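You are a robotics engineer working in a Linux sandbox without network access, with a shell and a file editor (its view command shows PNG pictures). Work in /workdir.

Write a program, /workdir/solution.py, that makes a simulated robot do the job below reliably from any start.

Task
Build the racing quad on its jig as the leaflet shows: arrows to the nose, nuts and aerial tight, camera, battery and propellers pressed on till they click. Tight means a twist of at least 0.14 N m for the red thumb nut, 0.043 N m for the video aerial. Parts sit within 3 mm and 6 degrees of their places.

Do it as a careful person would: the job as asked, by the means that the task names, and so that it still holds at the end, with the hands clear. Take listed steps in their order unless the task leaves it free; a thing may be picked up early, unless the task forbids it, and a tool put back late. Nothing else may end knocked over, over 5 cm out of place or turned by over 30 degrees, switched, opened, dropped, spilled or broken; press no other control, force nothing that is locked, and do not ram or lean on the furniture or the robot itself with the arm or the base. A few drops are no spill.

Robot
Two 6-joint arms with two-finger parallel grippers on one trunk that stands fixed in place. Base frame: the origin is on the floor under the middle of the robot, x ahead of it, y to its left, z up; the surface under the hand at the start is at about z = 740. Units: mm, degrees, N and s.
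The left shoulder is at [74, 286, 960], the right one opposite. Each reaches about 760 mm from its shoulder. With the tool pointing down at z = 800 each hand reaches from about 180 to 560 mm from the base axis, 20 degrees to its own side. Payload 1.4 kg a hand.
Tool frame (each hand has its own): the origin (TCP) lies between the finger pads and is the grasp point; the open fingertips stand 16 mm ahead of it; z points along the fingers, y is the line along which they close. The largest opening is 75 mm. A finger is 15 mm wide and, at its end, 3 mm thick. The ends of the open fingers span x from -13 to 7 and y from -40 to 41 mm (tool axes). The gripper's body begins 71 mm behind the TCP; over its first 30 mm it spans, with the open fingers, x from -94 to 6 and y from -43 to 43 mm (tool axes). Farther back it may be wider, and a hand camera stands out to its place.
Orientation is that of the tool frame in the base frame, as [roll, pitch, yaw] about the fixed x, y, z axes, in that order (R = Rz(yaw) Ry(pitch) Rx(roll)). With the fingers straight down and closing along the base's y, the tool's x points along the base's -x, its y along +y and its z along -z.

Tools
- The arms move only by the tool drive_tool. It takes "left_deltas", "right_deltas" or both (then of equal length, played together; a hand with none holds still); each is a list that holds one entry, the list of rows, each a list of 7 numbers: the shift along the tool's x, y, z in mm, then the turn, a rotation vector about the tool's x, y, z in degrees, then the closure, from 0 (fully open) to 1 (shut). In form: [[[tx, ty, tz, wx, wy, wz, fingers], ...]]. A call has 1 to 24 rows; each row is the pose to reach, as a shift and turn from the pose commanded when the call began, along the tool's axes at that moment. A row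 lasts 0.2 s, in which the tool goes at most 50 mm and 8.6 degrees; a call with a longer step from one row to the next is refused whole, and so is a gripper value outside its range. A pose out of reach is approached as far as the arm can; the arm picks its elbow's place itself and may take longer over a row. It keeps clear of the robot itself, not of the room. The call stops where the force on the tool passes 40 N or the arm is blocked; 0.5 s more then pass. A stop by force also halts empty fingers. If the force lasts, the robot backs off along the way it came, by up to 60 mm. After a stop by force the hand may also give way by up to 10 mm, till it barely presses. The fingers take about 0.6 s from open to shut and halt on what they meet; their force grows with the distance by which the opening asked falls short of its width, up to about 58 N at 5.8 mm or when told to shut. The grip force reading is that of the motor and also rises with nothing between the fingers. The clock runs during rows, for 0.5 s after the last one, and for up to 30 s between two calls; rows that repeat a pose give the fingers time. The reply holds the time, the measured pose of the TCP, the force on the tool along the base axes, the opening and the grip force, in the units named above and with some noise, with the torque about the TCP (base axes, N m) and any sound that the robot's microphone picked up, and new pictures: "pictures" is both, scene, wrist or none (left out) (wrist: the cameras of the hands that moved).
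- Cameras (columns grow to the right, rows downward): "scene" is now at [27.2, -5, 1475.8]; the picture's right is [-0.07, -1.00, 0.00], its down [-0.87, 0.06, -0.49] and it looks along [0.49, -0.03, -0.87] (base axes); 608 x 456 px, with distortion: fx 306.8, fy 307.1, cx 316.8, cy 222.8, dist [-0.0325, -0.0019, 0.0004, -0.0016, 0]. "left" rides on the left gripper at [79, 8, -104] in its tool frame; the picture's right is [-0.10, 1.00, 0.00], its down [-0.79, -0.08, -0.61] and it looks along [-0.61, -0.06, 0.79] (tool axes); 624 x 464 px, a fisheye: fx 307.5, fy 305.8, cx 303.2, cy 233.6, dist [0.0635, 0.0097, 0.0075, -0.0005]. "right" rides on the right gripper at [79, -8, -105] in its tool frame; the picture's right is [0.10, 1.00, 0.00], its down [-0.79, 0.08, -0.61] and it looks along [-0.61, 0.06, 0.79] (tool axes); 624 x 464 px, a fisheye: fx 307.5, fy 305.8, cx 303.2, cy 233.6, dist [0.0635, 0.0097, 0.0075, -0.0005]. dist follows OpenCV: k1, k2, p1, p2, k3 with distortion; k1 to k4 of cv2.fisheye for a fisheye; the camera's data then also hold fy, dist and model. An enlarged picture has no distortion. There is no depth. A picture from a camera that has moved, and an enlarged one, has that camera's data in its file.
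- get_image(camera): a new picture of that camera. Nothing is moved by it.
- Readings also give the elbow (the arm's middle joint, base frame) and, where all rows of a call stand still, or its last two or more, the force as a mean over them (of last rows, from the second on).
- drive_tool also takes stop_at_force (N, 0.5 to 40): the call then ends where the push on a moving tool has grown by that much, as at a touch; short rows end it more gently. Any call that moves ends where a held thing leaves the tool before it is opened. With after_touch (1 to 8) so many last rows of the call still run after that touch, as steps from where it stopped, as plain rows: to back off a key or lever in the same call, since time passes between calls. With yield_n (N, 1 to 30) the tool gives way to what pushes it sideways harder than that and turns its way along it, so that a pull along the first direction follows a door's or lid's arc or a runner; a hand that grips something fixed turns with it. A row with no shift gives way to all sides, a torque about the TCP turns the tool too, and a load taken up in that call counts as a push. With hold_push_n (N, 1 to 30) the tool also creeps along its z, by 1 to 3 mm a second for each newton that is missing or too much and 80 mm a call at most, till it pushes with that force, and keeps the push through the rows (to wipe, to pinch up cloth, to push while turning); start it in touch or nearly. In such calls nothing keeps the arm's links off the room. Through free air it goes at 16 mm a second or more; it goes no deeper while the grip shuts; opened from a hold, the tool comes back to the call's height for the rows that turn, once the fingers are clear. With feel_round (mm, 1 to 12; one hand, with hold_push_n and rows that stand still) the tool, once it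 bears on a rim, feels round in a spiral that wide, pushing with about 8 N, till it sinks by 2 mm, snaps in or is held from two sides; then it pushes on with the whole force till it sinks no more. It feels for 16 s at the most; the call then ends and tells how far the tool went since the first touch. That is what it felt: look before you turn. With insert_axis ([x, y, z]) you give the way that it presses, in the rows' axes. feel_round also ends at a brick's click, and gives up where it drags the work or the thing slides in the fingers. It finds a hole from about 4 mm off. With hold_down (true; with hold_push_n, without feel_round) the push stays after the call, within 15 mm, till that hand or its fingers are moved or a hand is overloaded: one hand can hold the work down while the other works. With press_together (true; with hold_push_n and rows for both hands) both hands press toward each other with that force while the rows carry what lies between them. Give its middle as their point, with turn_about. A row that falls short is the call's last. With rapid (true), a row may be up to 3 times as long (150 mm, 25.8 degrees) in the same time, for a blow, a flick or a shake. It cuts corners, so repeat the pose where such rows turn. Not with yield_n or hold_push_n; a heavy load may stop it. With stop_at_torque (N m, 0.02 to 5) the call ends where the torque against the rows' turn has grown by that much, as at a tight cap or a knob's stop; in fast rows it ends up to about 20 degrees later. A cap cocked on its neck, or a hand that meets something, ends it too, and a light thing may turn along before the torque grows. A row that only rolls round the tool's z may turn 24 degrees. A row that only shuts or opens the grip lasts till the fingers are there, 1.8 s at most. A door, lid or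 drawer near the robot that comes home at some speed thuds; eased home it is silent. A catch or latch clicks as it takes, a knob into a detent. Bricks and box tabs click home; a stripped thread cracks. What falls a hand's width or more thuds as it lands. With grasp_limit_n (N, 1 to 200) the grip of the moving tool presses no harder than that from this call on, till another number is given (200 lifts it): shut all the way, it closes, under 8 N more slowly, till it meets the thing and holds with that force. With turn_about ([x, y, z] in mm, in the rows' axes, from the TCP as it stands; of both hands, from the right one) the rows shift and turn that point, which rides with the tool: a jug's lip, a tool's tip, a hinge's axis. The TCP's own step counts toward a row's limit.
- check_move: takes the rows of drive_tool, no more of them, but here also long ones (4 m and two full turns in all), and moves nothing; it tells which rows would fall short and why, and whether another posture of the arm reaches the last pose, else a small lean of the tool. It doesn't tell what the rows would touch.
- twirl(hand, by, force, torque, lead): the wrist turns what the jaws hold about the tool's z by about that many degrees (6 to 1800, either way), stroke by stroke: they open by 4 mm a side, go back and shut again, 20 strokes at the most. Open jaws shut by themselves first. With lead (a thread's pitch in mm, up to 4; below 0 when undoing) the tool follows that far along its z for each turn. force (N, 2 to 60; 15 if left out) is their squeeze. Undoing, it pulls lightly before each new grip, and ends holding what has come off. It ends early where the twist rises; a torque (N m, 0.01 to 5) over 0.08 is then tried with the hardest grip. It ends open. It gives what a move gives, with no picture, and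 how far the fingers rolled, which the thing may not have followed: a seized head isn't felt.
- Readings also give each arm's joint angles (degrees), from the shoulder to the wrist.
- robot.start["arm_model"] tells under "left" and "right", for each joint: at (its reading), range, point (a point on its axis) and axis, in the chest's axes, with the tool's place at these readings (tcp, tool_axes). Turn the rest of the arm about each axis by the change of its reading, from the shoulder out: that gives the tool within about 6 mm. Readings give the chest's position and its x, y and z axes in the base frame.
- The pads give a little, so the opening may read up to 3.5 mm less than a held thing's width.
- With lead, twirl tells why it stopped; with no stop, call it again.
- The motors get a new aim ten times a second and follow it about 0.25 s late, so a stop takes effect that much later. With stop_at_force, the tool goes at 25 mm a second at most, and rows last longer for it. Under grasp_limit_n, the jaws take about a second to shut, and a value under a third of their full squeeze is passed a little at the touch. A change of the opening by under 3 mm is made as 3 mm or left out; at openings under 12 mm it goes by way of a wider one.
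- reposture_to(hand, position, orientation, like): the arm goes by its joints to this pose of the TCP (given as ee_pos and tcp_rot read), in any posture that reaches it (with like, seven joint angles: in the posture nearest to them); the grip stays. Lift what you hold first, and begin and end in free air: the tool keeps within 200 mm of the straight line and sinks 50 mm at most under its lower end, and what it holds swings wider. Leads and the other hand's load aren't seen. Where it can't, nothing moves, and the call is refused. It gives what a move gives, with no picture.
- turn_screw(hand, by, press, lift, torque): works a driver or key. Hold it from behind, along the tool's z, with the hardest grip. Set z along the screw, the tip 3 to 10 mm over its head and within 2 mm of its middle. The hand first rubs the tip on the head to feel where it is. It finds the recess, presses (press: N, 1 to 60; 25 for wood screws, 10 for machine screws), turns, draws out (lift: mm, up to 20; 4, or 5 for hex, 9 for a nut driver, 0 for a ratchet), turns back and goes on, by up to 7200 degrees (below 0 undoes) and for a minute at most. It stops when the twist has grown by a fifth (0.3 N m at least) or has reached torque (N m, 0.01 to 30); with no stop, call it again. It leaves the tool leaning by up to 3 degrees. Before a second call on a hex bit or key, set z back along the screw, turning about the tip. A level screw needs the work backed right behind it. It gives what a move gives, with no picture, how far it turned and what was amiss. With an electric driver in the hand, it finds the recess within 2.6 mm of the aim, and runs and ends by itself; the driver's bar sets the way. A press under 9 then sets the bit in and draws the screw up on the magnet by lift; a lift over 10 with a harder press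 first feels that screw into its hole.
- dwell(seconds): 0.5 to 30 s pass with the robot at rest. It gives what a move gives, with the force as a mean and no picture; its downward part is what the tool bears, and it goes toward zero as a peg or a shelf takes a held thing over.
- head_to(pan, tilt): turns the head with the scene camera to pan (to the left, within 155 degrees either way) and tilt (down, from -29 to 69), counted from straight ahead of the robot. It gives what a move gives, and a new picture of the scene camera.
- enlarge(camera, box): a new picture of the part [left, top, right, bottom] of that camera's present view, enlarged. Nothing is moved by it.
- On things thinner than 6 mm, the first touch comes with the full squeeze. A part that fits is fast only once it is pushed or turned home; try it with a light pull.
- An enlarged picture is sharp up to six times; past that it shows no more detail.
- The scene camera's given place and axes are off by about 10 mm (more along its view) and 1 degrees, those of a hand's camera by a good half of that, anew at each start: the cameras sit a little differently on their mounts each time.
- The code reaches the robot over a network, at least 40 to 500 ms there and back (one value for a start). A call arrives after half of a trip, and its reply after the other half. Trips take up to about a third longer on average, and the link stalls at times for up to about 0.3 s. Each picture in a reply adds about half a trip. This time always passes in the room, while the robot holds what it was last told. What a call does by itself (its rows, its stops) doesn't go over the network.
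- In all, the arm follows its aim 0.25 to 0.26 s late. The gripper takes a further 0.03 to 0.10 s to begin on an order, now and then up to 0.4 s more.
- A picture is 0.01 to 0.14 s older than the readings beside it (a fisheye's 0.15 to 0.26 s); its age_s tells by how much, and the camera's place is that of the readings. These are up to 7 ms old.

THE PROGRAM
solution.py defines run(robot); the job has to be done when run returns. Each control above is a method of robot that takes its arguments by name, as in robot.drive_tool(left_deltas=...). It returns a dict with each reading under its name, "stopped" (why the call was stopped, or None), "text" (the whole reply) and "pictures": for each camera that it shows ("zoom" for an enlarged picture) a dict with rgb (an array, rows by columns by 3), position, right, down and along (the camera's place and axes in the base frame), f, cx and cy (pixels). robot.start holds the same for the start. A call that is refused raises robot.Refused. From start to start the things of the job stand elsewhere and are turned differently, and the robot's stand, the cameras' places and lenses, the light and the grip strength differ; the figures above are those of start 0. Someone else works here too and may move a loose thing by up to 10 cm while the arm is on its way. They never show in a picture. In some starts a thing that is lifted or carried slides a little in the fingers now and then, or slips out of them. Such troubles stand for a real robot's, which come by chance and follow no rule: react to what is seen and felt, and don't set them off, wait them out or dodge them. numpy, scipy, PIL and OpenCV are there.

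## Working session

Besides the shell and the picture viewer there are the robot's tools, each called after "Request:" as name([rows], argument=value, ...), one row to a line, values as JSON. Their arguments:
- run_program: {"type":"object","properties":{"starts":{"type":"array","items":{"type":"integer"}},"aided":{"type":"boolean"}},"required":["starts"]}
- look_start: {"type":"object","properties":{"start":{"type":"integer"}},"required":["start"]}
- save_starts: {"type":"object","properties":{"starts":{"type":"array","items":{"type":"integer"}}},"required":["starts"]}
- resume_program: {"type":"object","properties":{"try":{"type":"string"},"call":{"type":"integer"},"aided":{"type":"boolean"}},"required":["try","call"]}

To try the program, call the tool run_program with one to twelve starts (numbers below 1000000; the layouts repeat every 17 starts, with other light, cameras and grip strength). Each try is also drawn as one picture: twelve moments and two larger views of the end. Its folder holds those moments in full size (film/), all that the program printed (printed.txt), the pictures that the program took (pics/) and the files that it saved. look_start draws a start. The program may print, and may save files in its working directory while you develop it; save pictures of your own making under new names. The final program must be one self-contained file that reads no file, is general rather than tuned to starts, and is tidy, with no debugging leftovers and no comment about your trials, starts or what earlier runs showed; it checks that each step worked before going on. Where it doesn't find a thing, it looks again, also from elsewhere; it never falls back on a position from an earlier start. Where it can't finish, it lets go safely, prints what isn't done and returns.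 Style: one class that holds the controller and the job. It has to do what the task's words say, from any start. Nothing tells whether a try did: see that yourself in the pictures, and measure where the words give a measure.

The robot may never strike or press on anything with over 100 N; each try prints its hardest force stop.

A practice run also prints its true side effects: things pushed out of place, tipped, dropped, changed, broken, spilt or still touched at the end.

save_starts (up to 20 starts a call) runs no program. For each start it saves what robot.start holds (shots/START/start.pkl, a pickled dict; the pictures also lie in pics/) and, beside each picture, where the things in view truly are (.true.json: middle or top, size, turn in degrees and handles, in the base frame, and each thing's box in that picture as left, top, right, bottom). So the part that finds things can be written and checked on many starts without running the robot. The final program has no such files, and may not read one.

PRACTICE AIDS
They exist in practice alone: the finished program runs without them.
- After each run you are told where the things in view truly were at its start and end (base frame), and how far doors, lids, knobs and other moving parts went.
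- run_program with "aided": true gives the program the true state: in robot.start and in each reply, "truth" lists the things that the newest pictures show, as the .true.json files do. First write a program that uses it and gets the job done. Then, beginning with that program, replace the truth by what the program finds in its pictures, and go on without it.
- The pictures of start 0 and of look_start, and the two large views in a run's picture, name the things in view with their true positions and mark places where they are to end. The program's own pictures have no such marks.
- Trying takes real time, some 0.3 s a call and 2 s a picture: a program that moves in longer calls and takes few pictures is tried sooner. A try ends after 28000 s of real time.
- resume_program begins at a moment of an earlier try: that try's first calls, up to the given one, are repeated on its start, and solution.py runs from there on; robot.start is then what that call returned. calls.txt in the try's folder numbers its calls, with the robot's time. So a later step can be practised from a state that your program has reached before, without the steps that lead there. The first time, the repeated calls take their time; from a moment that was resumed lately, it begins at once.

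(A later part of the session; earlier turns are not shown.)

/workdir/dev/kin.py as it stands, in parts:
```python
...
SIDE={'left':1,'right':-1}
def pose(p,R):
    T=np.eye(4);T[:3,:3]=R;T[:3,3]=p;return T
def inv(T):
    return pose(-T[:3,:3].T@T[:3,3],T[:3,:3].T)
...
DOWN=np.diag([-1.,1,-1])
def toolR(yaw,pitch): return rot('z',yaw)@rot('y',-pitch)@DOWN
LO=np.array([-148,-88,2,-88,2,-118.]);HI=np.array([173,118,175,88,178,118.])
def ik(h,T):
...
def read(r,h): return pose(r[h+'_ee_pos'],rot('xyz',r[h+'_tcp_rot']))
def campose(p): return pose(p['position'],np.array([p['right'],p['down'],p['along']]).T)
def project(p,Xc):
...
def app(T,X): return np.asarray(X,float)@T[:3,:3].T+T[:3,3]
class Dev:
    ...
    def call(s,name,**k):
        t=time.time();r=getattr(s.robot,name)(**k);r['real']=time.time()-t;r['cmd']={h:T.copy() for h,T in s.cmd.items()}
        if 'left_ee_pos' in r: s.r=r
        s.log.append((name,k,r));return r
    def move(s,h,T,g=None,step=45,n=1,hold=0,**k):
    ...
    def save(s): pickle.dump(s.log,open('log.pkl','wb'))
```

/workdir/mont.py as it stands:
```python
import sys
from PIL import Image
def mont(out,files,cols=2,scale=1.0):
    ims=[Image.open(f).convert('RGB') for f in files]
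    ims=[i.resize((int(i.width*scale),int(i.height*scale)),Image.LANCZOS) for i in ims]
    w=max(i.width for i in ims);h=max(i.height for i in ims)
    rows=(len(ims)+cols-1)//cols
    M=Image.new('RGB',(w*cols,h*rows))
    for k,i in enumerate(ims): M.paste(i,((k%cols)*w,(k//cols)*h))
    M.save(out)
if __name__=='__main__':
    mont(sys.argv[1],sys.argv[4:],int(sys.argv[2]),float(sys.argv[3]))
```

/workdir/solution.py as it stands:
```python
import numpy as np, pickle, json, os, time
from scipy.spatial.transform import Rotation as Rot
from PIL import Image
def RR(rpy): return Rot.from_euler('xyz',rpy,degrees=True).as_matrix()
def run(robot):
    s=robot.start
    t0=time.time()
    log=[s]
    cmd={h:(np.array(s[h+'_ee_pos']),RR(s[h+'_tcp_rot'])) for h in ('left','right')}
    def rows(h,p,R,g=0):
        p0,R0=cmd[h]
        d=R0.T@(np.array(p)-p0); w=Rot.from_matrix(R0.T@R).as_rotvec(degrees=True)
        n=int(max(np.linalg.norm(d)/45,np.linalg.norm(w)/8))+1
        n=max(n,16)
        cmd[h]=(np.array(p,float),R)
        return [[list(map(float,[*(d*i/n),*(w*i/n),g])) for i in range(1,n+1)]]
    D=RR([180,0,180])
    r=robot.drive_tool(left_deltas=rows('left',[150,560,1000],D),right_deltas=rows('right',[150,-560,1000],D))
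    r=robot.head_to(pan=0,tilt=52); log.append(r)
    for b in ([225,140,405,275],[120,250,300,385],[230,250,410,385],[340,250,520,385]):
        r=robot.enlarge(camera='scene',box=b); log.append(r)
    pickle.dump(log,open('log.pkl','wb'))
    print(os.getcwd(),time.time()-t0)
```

View /workdir/v/a.png

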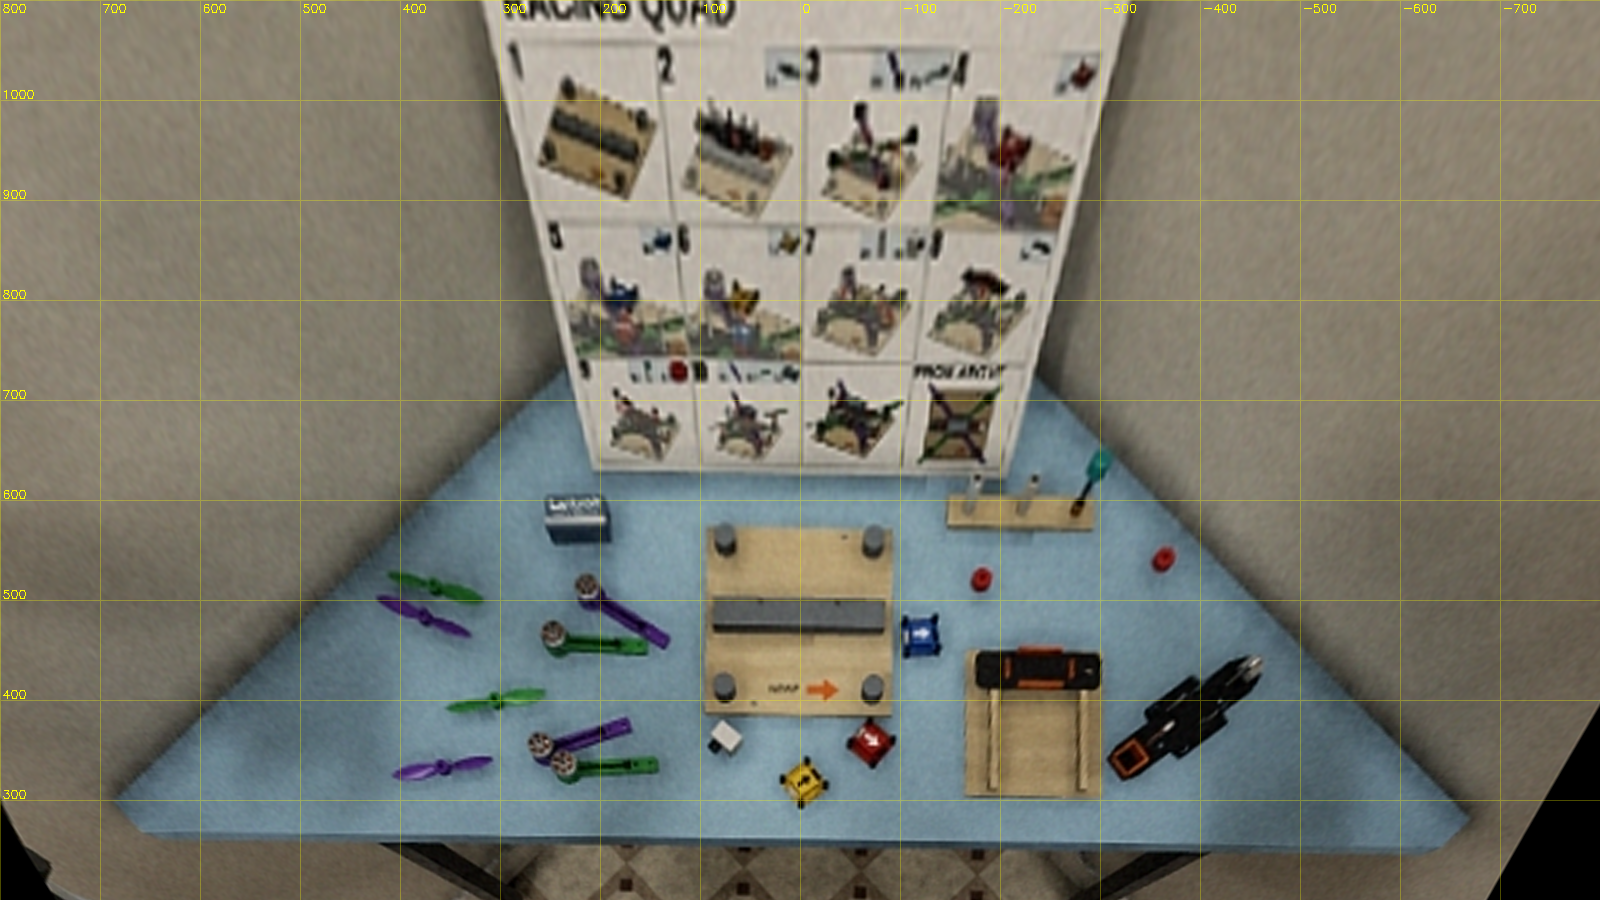

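```bash
cd /workdir; cat > dev/e1.py <<'EOF'
VIEWS=[ # hand, target, yaw, pitch, alpha, dist, zoom
('right',(242,-206,765),0,-10,25,210,1.7),('right',(242,-206,765),70,25,18,210,1.9),('right',(242,-206,765),0,30,16,200,1.8),
('right',(242,-266,765),-30,25,18,170,3.4),('right',(242,-140,765),60,25,18,170,3.4),
('right',(327,-205,760),0,-5,25,200,2.4),('right',(327,-205,760),60,25,18,200,2.6),
('right',(392,-265,746),0,0,25,180,4.5),('right',(392,-265,746),0,35,18,200,5),
('right',(265,-367,746),0,-10,25,170,5),('right',(265,-367,746),-30,30,18,190,5),
('right',(494,-215,775),0,25,18,220,3),
('right',(379,35,750),50,5,25,240,1.6),
('left',(379,35,750),-30,0,25,240,1.6),('left',(379,35,750),-70,25,18,240,1.6),('left',(379,75,760),-30,30,16,180,5),
('left',(217,253,750),0,-10,25,170,2.6),('left',(306,203,750),0,35,16,190,3),('left',(306,203,750),-60,25,16,190,3),
('left',(247,113,745),-30,-10,25,170,2.6),('left',(367,386,745),0,35,16,190,3),
('left',(490,215,755),0,15,25,210,3.5),('left',(495,305,755),0,15,25,210,4),('left',(490,250,755),-30,35,16,230,3),
]
def vpose(cam,P,yaw,pitch,alpha,d):
    R=toolR(yaw,pitch);a=np.radians(alpha)
    X=app(cam,[0,-d*np.sin(a),d*np.cos(a)])
    return pose(np.array(P)-R@X,R)
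def run(robot):
    s=Dev(robot)
    for h in SIDE: s.move(h,pose([150,560*SIDE[h],1000],DOWN),step=30)
    s.call('head_to',pan=4,tilt=60)
    for b in ([110,160,260,273],[240,160,390,273],[370,160,520,273],[110,250,260,363],[240,250,390,363],[370,250,520,363]):
        s.call('enlarge',camera='scene',box=b)
    last=None
    for h,P,yaw,pitch,alpha,d,z in VIEWS:
        if last and last!=h: s.move(last,pose(s.cmd[last][:3,3]+[0,0,60],s.cmd[last][:3,:3]));s.move(last,pose([150,560*SIDE[last],950],DOWN),step=30)
        last=h
        T=vpose(s.cam[h],P,yaw,pitch,alpha,d)
        s.move(h,pose(s.cmd[h][:3,3]+[0,0,30],s.cmd[h][:3,:3]))
        s.move(h,pose(T[:3,3]+[0,0,30],T[:3,:3]),step=30)
        r=s.move(h,T,step=15,hold=3,pictures='wrist')
        p=r['pictures'][h];uv=project(p,app(inv(campose(p)),P))
        w,hh=312/z,232/z;u=np.clip(uv[0],w,624-w);v=np.clip(uv[1],hh,464-hh)
        r2=s.call('enlarge',camera=h,box=[int(u-w),int(v-hh),int(u+w),int(v+hh)])
        E=inv(T)@read(r,h)
        print(len(s.log)-1,h,P,r['stopped'],(read(r,h)[:3,3]-T[:3,3]).round(1),Rot.from_matrix(E[:3,:3]).as_rotvec(degrees=True).round(1),r[h+'_wrist_force'],round(r['real'],1),round(r2['real'],1))
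    s.save()
EOF
cat dev/kin.py dev/e1.py > solution.py; python3 - <<'EOF'
exec(open('/workdir/solution.py').read())
s=pickle.load(open('/workdir/shots/9/start.pkl','rb'))
for h,P,yaw,pitch,alpha,d,z in VIEWS:
    T=vpose(inv(read(s,h))@campose(s['pictures'][h]),P,yaw,pitch,alpha,d)
    q,dd=ik(h,T);print(h,T[:3,3].round(),q.round(),dd.round(),(q>LO).all() and (q<HI).all(), app(T,[-94,0,-71]).round(),app(T,[79,0,-104]).round())
EOF
```

```text
right [ 293. -203.  857.] [ 18.  20. 112.  57.  87.  17.] 337.0 True [ 398. -203.  910.] [ 233. -203.  973.]
right [ 231. -234.  852.] [ 13. -22. 152.  36.  69. -54.] 184.0 True [ 250. -182.  956.] [ 191. -343.  913.]
right [ 207. -205.  837.] [ 43. -30. 162.  26. 110.  39.] 144.0 True [ 253. -205.  946.] [  87. -205.  888.]
right [ 241. -263.  824.] [ 19. -18. 158.  24. 108.  46.] 160.0 True [ 289. -290.  928.] [ 141. -205.  885.]
right [ 239. -141.  824.] [ 39.  -7. 151.  13.  81. -19.] 190.0 True [266. -93. 928.] [ 181. -241.  885.]
right [ 371. -201.  846.] [15. 32. 96. 57. 89. 15.] 388.0 True [ 471. -201.  908.] [ 301. -201.  956.]
right [ 314. -224.  840.] [ 12.  -1. 140.  24.  72. -46.] 235.0 True [ 342. -177.  944.] [ 256. -325.  901.]
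right [ 433. -261.  816.] [ 5. 40. 89. 51. 90.  5.] 410.0 True [ 527. -261.  887.] [ 354. -261.  920.]
right [ 355. -264.  821.] [  9.   0. 149.  -4.  95.   7.] 195.0 True [ 392. -264.  933.] [ 231. -264.  861.]
right [ 317. -363.  798.] [-11.  30. 113.  46.  92. -11.] 335.0 True [ 422. -363.  851.] [ 258. -363.  914.]
right [ 246. -354.  817.] [-12. -23. 165.  10.  99.  16.] 130.0 True [ 286. -377.  926.] [ 142. -294.  868.]
right [ 457. -214.  869.] [ 13.  21. 106.  28.  96.  12.] 357.0 True [ 512. -214.  973.] [ 341. -214.  930.]
right [387.  49. 880.] [47. 61. 34. 80. 90. -3.] 508.0 True [443. 116. 959.] [331. -18. 977.]
left [401.  19. 880.] [39. 54. 49. 77. 90.  9.] 492.0 True [482. -28. 951.] [332.  59. 984.]
left [361.  84. 859.] [ 33.  17. 114.  29.  75. -35.] 330.0 True [380.  33. 963.] [321. 193. 920.]
left [361.  84. 821.] [ 36.  17. 127.   6.  93.   6.] 284.0 True [401.  61. 929.] [257. 144. 871.]
left [269. 249. 803.] [ 10.  21. 126.  42.  88.  10.] 288.0 True [374. 249. 857.] [209. 249. 919.]
left [272. 202. 814.] [ 33. -12. 161.   0. 108.  28.] 147.0 True [309. 202. 926.] [148. 202. 854.]
left [294. 222. 819.] [ 13.  -2. 146.  18.  72. -44.] 207.0 True [322. 174. 923.] [236. 322. 880.]
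left [290.  83. 798.] [41. 39. 97. 53. 88. 11.] 385.0 True [381.  31. 852.] [238. 113. 914.]
left [333. 385. 809.] [-22.   1. 152.  -6.  78. -18.] 185.0 True [370. 385. 921.] [209. 385. 849.]
left [496. 212. 860.] [11. 38. 81. 47. 93. 11.] 430.0 True [568. 212. 953.] [393. 212. 940.]
left [501. 302. 860.] [-0. 37. 82. 46. 90. -0.] 426.0 True [573. 302. 953.] [398. 302. 940.]
left [432. 284. 841.] [ -2.  13. 127.   9.  72. -27.] 284.0 True [463. 266. 953.] [324. 346. 881.]
```

Request:
run_program(starts=[9])

```text
start 9: the program ran to its end; ended at 144 s after 107 calls; force stops 0; side effects: none; picture: runs/005_start9/film.png
truly, at the start (base frame, mm): bottom plate middle [242.0, -206.0, 782.0], turned -90.0 degrees; green motor arm middle [217.0, 253.0, 755.0], turned 89.0 degrees; green motor arm middle [306.0, 203.0, 755.0], turned 77.0 degrees; purple motor arm middle [224.0, 4.0, 755.0], turned 173.0 degrees; purple motor arm middle [401.0, 240.0, 755.0], turned 90.0 degrees; red speed controller board middle [392.0, -265.0, 746.0], turned -58.0 degrees; blue flight controller board middle [325.0, -344.0, 746.0], turned 56.0 degrees; yellow video transmitter board middle [199.0, -86.0, 746.0], turned 31.0 degrees; top plate middle [327.0, -205.0, 759.0], turned -90.0 degrees; spacer sleeve middle [494.0, -135.0, 767.0], turned -90.0 degrees; spacer sleeve middle [494.0, -190.0, 767.0], turned -90.0 degrees; green push-on propeller middle [367.0, 386.0, 745.0], turned -96.0 degrees; green push-on propeller middle [247.0, 113.0, 745.0], turned 117.0 degrees; purple push-on propeller middle [348.0, 361.0, 745.0], turned -103.0 degrees; purple push-on propeller middle [299.0, 442.0, 745.0], turned -162.0 degrees; red thumb nut middle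 [265.0, -367.0, 747.0], turned 29.0 degrees
truly, at the end (base frame, mm): bottom plate middle [242.0, -206.0, 782.0], turned -90.0 degrees; green motor arm middle [217.0, 253.0, 755.0], turned 89.0 degrees; green motor arm middle [306.0, 203.0, 755.0], turned 77.0 degrees; purple motor arm middle [224.0, 4.0, 755.0], turned 173.0 degrees; purple motor arm middle [401.0, 240.0, 755.0], turned 90.0 degrees; red speed controller board middle [392.0, -265.0, 746.0], turned -58.0 degrees; blue flight controller board middle [325.0, -344.0, 746.0], turned 56.0 degrees; yellow video transmitter board middle [199.0, -86.0, 746.0], turned 31.0 degrees; top plate middle [327.0, -205.0, 759.0], turned -90.0 degrees; spacer sleeve middle [494.0, -135.0, 767.0], turned -90.0 degrees; spacer sleeve middle [494.0, -190.0, 767.0], turned -90.0 degrees; green push-on propeller middle [367.0, 386.0, 745.0], turned -96.0 degrees; green push-on propeller middle [247.0, 113.0, 745.0], turned 117.0 degrees; purple push-on propeller middle [348.0, 361.0, 745.0], turned -103.0 degrees; purple push-on propeller middle [299.0, 442.0, 745.0], turned -162.0 degrees; red thumb nut middle [265.0, -367.0, 747.0], turned 29.0 degrees
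13 right (242, -206, 765) None [ 2.  70.9 -9. ] [-0.8  1.5 -2. ] [-0.3, 0.2, 0.6] 4.6 2.4
17 right (242, -206, 765) None [ 3.  70.2 -8.1] [-2.3 -0.7 -0.6] [0.1, 0.1, -0.3] 4.6 2.6
21 right (242, -206, 765) None [ 0.5 70.4 -6.2] [-2.1  2.  -0.9] [0.2, 0.3, 1.4] 4.5 2.2
25 right (242, -266, 765) None [ 1.8 71.  -9.7] [-1.1  2.3 -1.6] [0.0, -0.4, 0.6] 3.7 2.6
29 right (242, -140, 765) None [-0.8 71.5 -5.7] [-2.8 -0.5 -0.6] [1.2, -0.8, -0.1] 3.6 3.0
33 right (327, -205, 760) None [ -0.2  75.2 -11.8] [-1.4  1.9 -2.1] [0.1, 0.5, -0.4] 3.9 2.8
37 right (327, -205, 760) None [  1.   73.3 -10. ] [-2.7 -0.6 -0.6] [0.1, 0.3, 0.5] 4.4 2.8
41 right (392, -265, 746) None [  2.3  78.9 -13.5] [-1.7  1.6 -2. ] [-1.2, 0.6, 0.7] 4.2 2.8
45 right (392, -265, 746) None [  3.6  74.6 -14.4] [-2.5  1.7 -0.4] [0.7, -0.1, -0.1] 4.0 2.5
49 right (265, -367, 746) None [  5.3  74.4 -13.8] [-1.1  1.7 -2. ] [0.0, -0.1, 0.2] 4.2 2.1
53 right (265, -367, 746) None [ 5.5 72.7 -8.1] [-1.6  2.3 -1.5] [0.1, -0.7, 0.8] 3.5 2.0
57 right (494, -215, 775) None [ 4.7 74.4 -9.8] [-1.8  1.7 -0.7] [0.3, 0.1, -0.1] 3.5 2.3
61 right (379, 35, 750) None [ 14.2  12.9 -11.7] [ 0.6 -3.7  9.9] [1.6, 0.9, 0.3] 3.7 2.6
67 left (379, 35, 750) None [ -1.3   6.9 -11.9] [-0.6  1.2 -0.2] [-0.4, 0.6, -0.1] 4.6 2.3
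71 left (379, 35, 750) None [-0.8  5.1 -7.9] [-0.6  1.2 -0.2] [1.0, 0.0, 0.3] 4.9 2.4
75 left (379, 75, 760) None [-0.5  3.9 -7.4] [-0.6  0.9  0.4] [0.5, -0.3, -0.5] 4.1 2.4
79 left (217, 253, 750) None [-3.1  6.5 -3.5] [-0.8  0.3 -0.6] [0.0, -1.4, 0.1] 3.4 1.9
83 left (306, 203, 750) None [-1.5  6.  10.3] [-0.7  0.4  0.2] [-1.1, -0.7, 1.9] 2.7 1.7
87 left (306, 203, 750) None [-2.8  6.  10.3] [-0.5  0.9 -0.2] [0.4, -0.4, -0.1] 4.4 2.3
91 left (247, 113, 745) None [-1.   7.5 11.1] [-0.3  0.8 -0.3] [-0.6, 0.7, 0.8] 3.5 2.5
95 left (367, 386, 745) None [-2.3  6.3 12.6] [-0.8  0.3  0.7] [0.6, -1.2, 0.5] 3.2 2.1
99 left (490, 215, 755) None [-2.6  5.1 10. ] [-0.9  0.2  0.3] [1.1, 0.0, 0.7] 3.5 2.0
103 left (495, 305, 755) None [-11.1 -11.2  16.4] [0.9 1.8 1.8] [-2.7, -4.0, 3.4] 4.0 1.9
107 left (490, 250, 755) None [-2.9  5.7 11.5] [-0.8  0.9  0.3] [-0.4, 1.1, -0.5] 3.9 2.3
```

```bash
cd /workdir; cat runs/005_start9/printed.txt; ls runs/005_start9/pics | grep zoom.png | tr '\n' ' '; cat runs/005_start9/pics/013_zoom.json
```

```text
13 right (242, -206, 765) None [ 2.  70.9 -9. ] [-0.8  1.5 -2. ] [-0.3, 0.2, 0.6] 4.6 2.4
17 right (242, -206, 765) None [ 3.  70.2 -8.1] [-2.3 -0.7 -0.6] [0.1, 0.1, -0.3] 4.6 2.6
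21 right (242, -206, 765) None [ 0.5 70.4 -6.2] [-2.1  2.  -0.9] [0.2, 0.3, 1.4] 4.5 2.2
25 right (242, -266, 765) None [ 1.8 71.  -9.7] [-1.1  2.3 -1.6] [0.0, -0.4, 0.6] 3.7 2.6
29 right (242, -140, 765) None [-0.8 71.5 -5.7] [-2.8 -0.5 -0.6] [1.2, -0.8, -0.1] 3.6 3.0
33 right (327, -205, 760) None [ -0.2  75.2 -11.8] [-1.4  1.9 -2.1] [0.1, 0.5, -0.4] 3.9 2.8
37 right (327, -205, 760) None [  1.   73.3 -10. ] [-2.7 -0.6 -0.6] [0.1, 0.3, 0.5] 4.4 2.8
41 right (392, -265, 746) None [  2.3  78.9 -13.5] [-1.7  1.6 -2. ] [-1.2, 0.6, 0.7] 4.2 2.8
45 right (392, -265, 746) None [  3.6  74.6 -14.4] [-2.5  1.7 -0.4] [0.7, -0.1, -0.1] 4.0 2.5
49 right (265, -367, 746) None [  5.3  74.4 -13.8] [-1.1  1.7 -2. ] [0.0, -0.1, 0.2] 4.2 2.1
53 right (265, -367, 746) None [ 5.5 72.7 -8.1] [-1.6  2.3 -1.5] [0.1, -0.7, 0.8] 3.5 2.0
57 right (494, -215, 775) None [ 4.7 74.4 -9.8] [-1.8  1.7 -0.7] [0.3, 0.1, -0.1] 3.5 2.3
61 right (379, 35, 750) None [ 14.2  12.9 -11.7] [ 0.6 -3.7  9.9] [1.6, 0.9, 0.3] 3.7 2.6
67 left (379, 35, 750) None [ -1.3   6.9 -11.9] [-0.6  1.2 -0.2] [-0.4, 0.6, -0.1] 4.6 2.3
71 left (379, 35, 750) None [-0.8  5.1 -7.9] [-0.6  1.2 -0.2] [1.0, 0.0, 0.3] 4.9 2.4
75 left (379, 75, 760) None [-0.5  3.9 -7.4] [-0.6  0.9  0.4] [0.5, -0.3, -0.5] 4.1 2.4
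79 left (217, 253, 750) None [-3.1  6.5 -3.5] [-0.8  0.3 -0.6] [0.0, -1.4, 0.1] 3.4 1.9
83 left (306, 203, 750) None [-1.5  6.  10.3] [-0.7  0.4  0.2] [-1.1, -0.7, 1.9] 2.7 1.7
87 left (306, 203, 750) None [-2.8  6.  10.3] [-0.5  0.9 -0.2] [0.4, -0.4, -0.1] 4.4 2.3
91 left (247, 113, 745) None [-1.   7.5 11.1] [-0.3  0.8 -0.3] [-0.6, 0.7, 0.8] 3.5 2.5
95 left (367, 386, 745) None [-2.3  6.3 12.6] [-0.8  0.3  0.7] [0.6, -1.2, 0.5] 3.2 2.1
99 left (490, 215, 755) None [-2.6  5.1 10. ] [-0.9  0.2  0.3] [1.1, 0.0, 0.7] 3.5 2.0
103 left (495, 305, 755) None [-11.1 -11.2  16.4] [0.9 1.8 1.8] [-2.7, -4.0, 3.4] 4.0 1.9
107 left (490, 250, 755) None [-2.9  5.7 11.5] [-0.8  0.9  0.3] [-0.4, 1.1, -0.5] 3.9 2.3
005_zoom.png 006_zoom.png 007_zoom.png 008_zoom.png 009_zoom.png 010_zoom.png 015_zoom.png 020_zoom.png 025_zoom.png 030_zoom.png 035_zoom.png 040_zoom.png 045_zoom.png 050_zoom.png 054_zoom.png 059_zoom.png 064_zoom.png 069_zoom.png 074_zoom.png 082_zoom.png 087_zoom.png 092_zoom.png 096_zoom.png 101_zoom.png 106_zoom.png 111_zoom.png 115_zoom.png 120_zoom.png 125_zoom.png 129_zoom.png cat: runs/005_start9/pics/013_zoom.json: No such file or directory
```

```bash
cd /workdir; python3 - <<'EOF'
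import sys;sys.path.insert(0,'/workdir/dev')
from kin import *
L=pickle.load(open('/workdir/runs/005_start9/log.pkl','rb'))
std=lambda l: l.split(':')[0].split('_')[0] in('time','left','right','chest position','chest axes','head pan, tilt') or 'joints allow' in l
for i,(n,k,r) in enumerate(L):
    if n!='drive_tool': continue
    h='left' if 'left_deltas' in k else 'right'
    ex=[l for l in r['text'].split('\n') if not std(l)]
    if i<14 or ex or 58<i<68 or 76<i<84 or i>100:
        print(i,h,r['time'],len(k[h+'_deltas'][0]),round(r['real'],1),r['cmd'][h][:3,3].round(),(read(r,h)[:3,3]-r['cmd'][h][:3,3]).round(1),np.round(r[h+'_joint angles']),ex,r['stopped'])
print(L[14][2]['text'],{a:b for a,b in L[14][2]['pictures']['zoom'].items() if a!='rgb'},L[14][1])
print({a:b for a,b in L[13][2]['pictures']['right'].items() if a!='rgb'})
EOF
```

```text
1 left 4.0 17 4.5 [ 150.  560. 1000.] [-1.8  1.5  0.5] [-63.   4.   0.  96.  80.  91. -63.] [] None
2 right 7.2 13 3.4 [ 150. -560. 1000.] [18.5 63.6 10.7] [-52.  -3.   0. 101.  84.  91. -53.] ['the right forearm leant on something, up to 34 N', 'stops so far: 1', 'stopped in row 13 (right hand): the arm was blocked; the commanded pose is now the measured one'] stopped in row 13 (right hand): the arm was blocked; the commanded pose is now the measured one
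10 right 11.2 1 1.1 [ 150. -560. 1030.] [ 18.1  63.9 -15.2] [-52.  -3.   0. 100.  85.  91. -53.] ['right hand out of reach, approached as far as the arm can: row 1 (row 1: joint 4 at its end (1 is at the shoulder); short by 9.0 mm and 0.0 degrees)', 'the right forearm leant on something, up to 10 N', 'stops so far: 2', 'stopped in row 1 (right hand): the arm was blocked; the commanded pose is now the measured one'] stopped in row 1 (right hand): the arm was blocked; the commanded pose is now the measured one
11 right 14.7 14 3.6 [ 293. -203.  887.] [  0.2  68.8 -11.1] [ 28.  25.   0. 102.  64.  84.  26.] ['stops so far: 2'] None
12 right 16.6 6 4.6 [ 293. -203.  857.] [ 2.  70.9 -9. ] [ 28.  28.   0. 104.  58.  84.  26.] ['stops so far: 2'] None
14 right 17.8 1 1.0 [ 293. -203.  887.] [  0.5  70.3 -13.9] [ 28.  26.   0. 101.  63.  84.  26.] ['stops so far: 2'] None
15 right 20.5 10 2.4 [ 231. -234.  882.] [  3.   70.2 -10.2] [ 32. -17.   0. 144.  34.  72. -37.] ['stops so far: 2'] None
16 right 22.2 5 4.6 [ 231. -234.  852.] [ 3.  70.2 -8.1] [ 32. -13.   0. 149.  25.  72. -37.] ['stops so far: 2'] None
18 right 23.5 1 1.1 [ 231. -234.  882.] [  2.8  68.8 -10.3] [ 31. -17.   0. 144.  34.  72. -37.] ['stops so far: 2'] None
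19 right 25.9 9 2.7 [ 207. -205.  867.] [ 2.5 68.6 -9. ] [ 55. -17.   0. 148.  29. 111.  50.] ['stops so far: 2'] None
20 right 27.8 6 4.5 [ 207. -205.  837.] [ 0.5 70.4 -6.2] [ 56. -12.   0. 152.  21. 112.  51.] ['stops so far: 2'] None
22 right 29.1 1 0.9 [ 207. -205.  867.] [ 1.  68.9 -8.9] [ 55. -16.   0. 148.  30. 111.  50.] ['stops so far: 2'] None
23 right 30.6 4 1.4 [ 241. -263.  854.] [  2.7  70.1 -10.9] [ 36. -10.   0. 146.  33. 110.  62.] ['stops so far: 2'] None
24 right 32.5 6 3.7 [ 241. -263.  824.] [ 1.8 71.  -9.7] [ 36.  -5.   0. 150.  25. 110.  62.] ['stops so far: 2'] None
26 right 33.7 1 1.0 [ 241. -263.  854.] [  1.6  69.4 -12. ] [ 36. -10.   0. 146.  33. 110.  62.] ['stops so far: 2'] None
27 right 37.0 12 3.1 [ 239. -141.  854.] [-0.1 68.3 -7.4] [ 49.   0.   0. 138.  18.  83. -10.] ['stops so far: 2'] None
28 right 38.7 5 3.6 [ 239. -141.  824.] [-0.8 71.5 -5.7] [ 50.   5.   0. 141.  10.  83. -10.] ['stops so far: 2'] None
30 right 39.9 1 1.1 [ 239. -141.  854.] [-1.9 69.4 -8.3] [ 50.   0.   0. 138.  18.  83. -10.] ['stops so far: 2'] None
31 right 42.5 9 2.5 [ 371. -201.  876.] [  0.1  74.6 -13.1] [25. 37.  0. 84. 65. 86. 22.] ['stops so far: 2'] None
32 right 44.1 5 3.9 [ 371. -201.  846.] [ -0.2  75.2 -11.8] [25. 39.  0. 87. 59. 86. 22.] ['stops so far: 2'] None
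34 right 45.4 1 1.1 [ 371. -201.  876.] [ -0.7  73.3 -16. ] [24. 37.  0. 84. 64. 86. 22.] ['stops so far: 2'] None
35 right 48.0 9 2.6 [ 314. -224.  870.] [  2.   73.4 -12.6] [ 25.   3.   0. 131.  26.  74. -33.] ['stops so far: 2'] None
36 right 50.0 6 4.4 [ 314. -224.  840.] [  1.   73.3 -10. ] [ 26.   6.   0. 136.  18.  74. -33.] ['stops so far: 2'] None
38 right 51.2 1 1.1 [ 314. -224.  870.] [  0.3  72.6 -14.2] [ 26.   2.   0. 132.  26.  74. -33.] ['stops so far: 2'] None
39 right 53.7 9 2.6 [ 433. -261.  846.] [  2.   78.3 -15.4] [15. 44.  0. 79. 58. 88. 13.] ['stops so far: 2'] None
40 right 55.7 6 4.2 [ 433. -261.  816.] [  2.3  78.9 -13.5] [15. 46.  0. 82. 54. 88. 13.] ['stops so far: 2'] None
42 right 57.0 1 1.1 [ 433. -261.  846.] [  0.4  76.3 -19.9] [15. 44.  0. 79. 59. 88. 13.] ['stops so far: 2'] None
43 right 58.9 5 1.8 [ 355. -264.  851.] [  3.4  74.  -16.5] [ 23.   3.   0. 141.   4. 100.  19.] ['stops so far: 2'] None
44 right 60.5 5 4.0 [ 355. -264.  821.] [  3.6  74.6 -14.4] [ 23.   9.   0. 144.  -4. 100.  19.] ['stops so far: 2'] None
46 right 61.8 1 1.5 [ 355. -264.  851.] [  3.   73.8 -16.3] [ 23.   3.   0. 141.   4. 100.  19.] ['stops so far: 2'] None
47 right 63.7 6 2.1 [ 317. -363.  828.] [  5.1  73.5 -15.6] [  2.  30.   0. 110.  52.  89.  -0.] ['stops so far: 2'] None
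48 right 65.6 6 4.2 [ 317. -363.  798.] [  5.3  74.4 -13.8] [  2.  34.   0. 112.  46.  89.  -0.] ['stops so far: 2'] None
50 right 66.8 1 1.5 [ 317. -363.  828.] [  3.9  74.6 -16.9] [  2.  30.   0. 110.  52.  89.  -0.] ['stops so far: 2'] None
51 right 68.9 7 2.0 [ 246. -354.  847.] [  7.8  71.5 -14.1] [ 12. -22.   0. 158.  21. 107.  37.] ['stops so far: 2'] None
52 right 70.2 6 3.5 [ 246. -354.  817.] [ 5.5 72.7 -8.1] [ 12. -17.   0. 162.  12. 107.  37.] ["right hand out of reach, approached as far as the arm can: row 3 (row 3: the arm would meet the robot's body; short by 5.0 mm and 0.0 degrees)", 'stops so far: 2'] None
54 right 71.5 1 1.0 [ 246. -354.  847.] [ 5.  71.5 -8.7] [ 12. -24.   0. 158.  24. 107.  37.] ['stops so far: 2'] None
55 right 74.0 9 3.3 [ 457. -214.  899.] [  4.5  72.7 -11.5] [22. 26.  0. 94. 38. 97. 20.] ['stops so far: 2'] None
56 right 75.7 5 3.5 [ 457. -214.  869.] [ 4.7 74.4 -9.8] [22. 28.  0. 97. 32. 97. 20.] ['stops so far: 2'] None
58 right 76.9 1 1.1 [ 457. -214.  899.] [  3.   72.9 -16.2] [22. 27.  0. 94. 38. 97. 20.] ['stops so far: 2'] None
59 right 79.2 10 3.0 [387.  49. 910.] [14.6 13.2 -1.3] [46. 66.  0. 17. 86. 90.  6.] ['right hand out of reach, approached as far as the arm can: row 8 (row 8: joint 4 at its end (1 is at the shoulder); short by 9.0 mm and 2.0 degrees)', 'stops so far: 2'] None
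60 right 80.9 5 3.7 [387.  49. 880.] [ 14.2  12.9 -11.7] [46. 62.  0. 34. 74. 90.  6.] ['stops so far: 2'] None
62 right 82.4 2 1.2 [387.  49. 940.] [ 11.6  10.2 -24.6] [46. 66.  0. 17. 88. 90.  6.] ['right hand out of reach, approached as far as the arm can: row 2 (row 2: joint 4 at its end (1 is at the shoulder); short by 21.0 mm and 0.0 degrees)', 'stops so far: 2'] None
63 right 85.5 22 4.1 [ 150. -560.  950.] [ 71.9 322.1 -60.5] [ 17. -15.   0. 138.  51.  87.   4.] ["right hand out of reach, approached as far as the arm can: row 12 (row 12: the arm would meet the robot's body; short by 8.0 mm and 1.0 degrees)", 'stops so far: 2'] None
64 left 86.4 1 0.9 [ 150.  560. 1030.] [-2.2  0.8  0. ] [-63.   4.   0.  88.  86.  91. -63.] ['stops so far: 2'] None
65 left 91.3 21 4.6 [401.  19. 910.] [  1.2   5.2 -12.1] [38. 54.  0. 45. 82. 91.  8.] ['stops so far: 2'] None
66 left 93.1 6 4.6 [401.  19. 880.] [ -1.3   6.9 -11.9] [38. 54.  0. 52. 76. 90.  8.] ['stops so far: 2'] None
68 left 94.4 1 1.0 [401.  19. 910.] [  0.7   5.4 -11.9] [38. 54.  0. 45. 82. 90.  8.] ['stops so far: 2'] None
69 left 96.3 6 1.7 [361.  84. 889.] [ -1.3   4.6 -10.5] [ 33.  15.   0. 111.  35.  76. -35.] ['stops so far: 2'] None
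70 left 98.2 6 4.9 [361.  84. 859.] [-0.8  5.1 -7.9] [ 33.  17.   0. 115.  28.  76. -35.] ['stops so far: 2'] None
72 left 99.4 1 1.0 [361.  84. 889.] [ -2.5   5.7 -11.5] [ 33.  15.   0. 112.  34.  76. -35.] ['stops so far: 2'] None
73 left 101.3 6 1.8 [361.  84. 851.] [-0.5  3.9 -7.2] [ 36.  13.   0. 125.  13.  94.   5.] ['stops so far: 2'] None
74 left 103.2 6 4.1 [361.  84. 821.] [-0.5  3.9 -7.4] [ 36.  18.   0. 127.   6.  94.   5.] ['stops so far: 2'] None
76 left 104.5 1 0.9 [361.  84. 851.] [ -2.5   5.4 -11.9] [ 36.  14.   0. 125.  13.  94.   5.] ['stops so far: 2'] None
77 left 106.5 7 1.9 [269. 249. 833.] [-2.6  4.3 -5.2] [ 10.  17.   0. 125.  48.  89.  10.] ['stops so far: 2'] None
78 left 108.2 5 3.4 [269. 249. 803.] [-3.1  6.5 -3.5] [ 10.  22.   0. 127.  42.  89.  10.] ['stops so far: 2'] None
80 left 109.5 1 1.0 [269. 249. 833.] [-4.3  5.6 -8. ] [ 10.  18.   0. 125.  48.  89.  10.] ['stops so far: 2'] None
81 left 111.4 6 2.5 [272. 202. 844.] [-2.3  5.6 -6.5] [ 32. -18.   0. 158.  11. 108.  27.] ['stops so far: 2'] None
82 left 112.5 6 2.7 [272. 202. 814.] [-1.5  6.  10.3] [ 32. -15.   0. 160.   5. 108.  27.] ["left hand out of reach, approached as far as the arm can: row 2 (row 2: the arm would meet the robot's body; short by 6.0 mm and 0.0 degrees)", 'stops so far: 2'] None
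84 left 113.7 1 0.9 [272. 202. 844.] [-0.9  4.3  7.6] [ 32. -20.   0. 155.  16. 108.  27.] ['stops so far: 2'] None
85 left 116.0 8 2.1 [294. 222. 849.] [-3.1  4.9  9.2] [ 13.  -9.   0. 142.  30.  73. -44.] ['stops so far: 2'] None
86 left 117.8 6 4.4 [294. 222. 819.] [-2.8  6.  10.3] [ 13.  -4.   0. 146.  22.  73. -44.] ['stops so far: 2'] None
88 left 119.1 1 0.9 [294. 222. 849.] [-4.1  6.7  6.8] [ 13.  -8.   0. 142.  30.  73. -45.] ['stops so far: 2'] None
89 left 121.0 6 1.8 [290.  83. 828.] [-1.   7.   9.3] [40. 35.  0. 95. 60. 88. 10.] ['stops so far: 2'] None
90 left 122.7 5 3.5 [290.  83. 798.] [-1.   7.5 11.1] [40. 38.  0. 98. 55. 88. 10.] ['stops so far: 2'] None
92 left 124.0 1 1.0 [290.  83. 828.] [-3.3  8.6  4.9] [40. 35.  0. 96. 60. 88. 10.] ['stops so far: 2'] None
93 left 126.8 11 2.6 [333. 385. 839.] [-1.6  6.6 13.8] [-23.  -8.   0. 147.   8.  78. -20.] ['stops so far: 2'] None
94 left 128.6 5 3.2 [333. 385. 809.] [-2.3  6.3 12.6] [-22.  -2.   0. 151.  -2.  78. -19.] ['stops so far: 2'] None
96 left 129.8 1 0.9 [333. 385. 839.] [-4.9  2.9  8.4] [-22.  -8.   0. 148.   7.  78. -19.] ['stops so far: 2'] None
97 left 132.3 9 3.1 [496. 212. 890.] [-3.6  4.7  7.7] [11. 35.  0. 76. 54. 94. 11.] ['stops so far: 2'] None
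98 left 134.0 5 3.5 [496. 212. 860.] [-2.6  5.1 10. ] [11. 37.  0. 80. 49. 94. 11.] ['stops so far: 2'] None
100 left 135.3 1 0.9 [496. 212. 890.] [-3.1  4.8  1.4] [11. 36.  0. 76. 54. 94. 11.] ['stops so far: 2'] None
101 left 136.8 4 1.4 [501. 302. 890.] [ -7.2 -14.2   6.7] [ 2. 35.  0. 77. 55. 89. -1.] ['stops so far: 2'] None
102 left 138.4 5 4.0 [501. 302. 860.] [-11.1 -11.2  16.4] [ 1. 35.  0. 81. 50. 90. -1.] ['stops so far: 2'] None
104 left 139.7 1 0.9 [501. 302. 890.] [-16.  -9.   2.] [ 1. 35.  0. 78. 56. 89. -1.] ['stops so far: 2'] None
105 left 141.4 5 1.6 [432. 284. 871.] [-2.5  5.3  9. ] [ -3.   9.   0. 122.  20.  73. -28.] ['stops so far: 2'] None
106 left 143.3 6 3.9 [432. 284. 841.] [-2.9  5.7 11.5] [ -3.  11.   0. 126.  13.  73. -28.] ['stops so far: 2'] NoneTraceback (most recent call last):
  File "<stdin>", line 11, in <module>
KeyError: 'zoom'
```

```bash
cd /workdir; P=runs/005_start9/pics; python3 mont.py v/a.png 3 1 $P/{015,020,025,030,035,040,045,050,054,059,064,069}_zoom.png;  python3 mont.py v/b.png 3 1 $P/{074,082,087,092,096,101,106,111,115,120,125,129}_zoom.png; cat $P/015_zoom.json; echo; cat $P/014_right.json; ls $P | head -30 | tr '\n' ' '
```

```text
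{"position": [237.3, -144.1, 966.6], "right": [-0.1297, 0.9907, 0.0418], "down": [0.8906, 0.0978, 0.4442], "along": [0.436, 0.0948, -0.8949], "f": 336.2, "cx": 529.2, "cy": 494.3, "age_s": 0.218}
{"position": [237.3, -144.1, 966.6], "right": [-0.1297, 0.9907, 0.0418], "down": [0.8906, 0.0978, 0.4443], "along": [0.4361, 0.0948, -0.8949], "f": 307.5, "cx": 303.2, "cy": 233.6, "fy": 305.8, "dist": [0.0635, 0.0097, 0.0075, -0.0005], "model": "fisheye", "age_s": 0.229}000_left.json 000_left.png 000_right.json 000_right.png 000_scene.json 000_scene.png 004_scene.json 004_scene.png 005_zoom.json 005_zoom.png 006_zoom.json 006_zoom.png 007_zoom.json 007_zoom.png 008_zoom.json 008_zoom.png 009_zoom.json 009_zoom.png 010_zoom.json 010_zoom.png 014_right.json 014_right.png 015_zoom.json 015_zoom.png 019_right.json 019_right.png 020_zoom.json 020_zoom.png 024_right.json 024_right.png 
```

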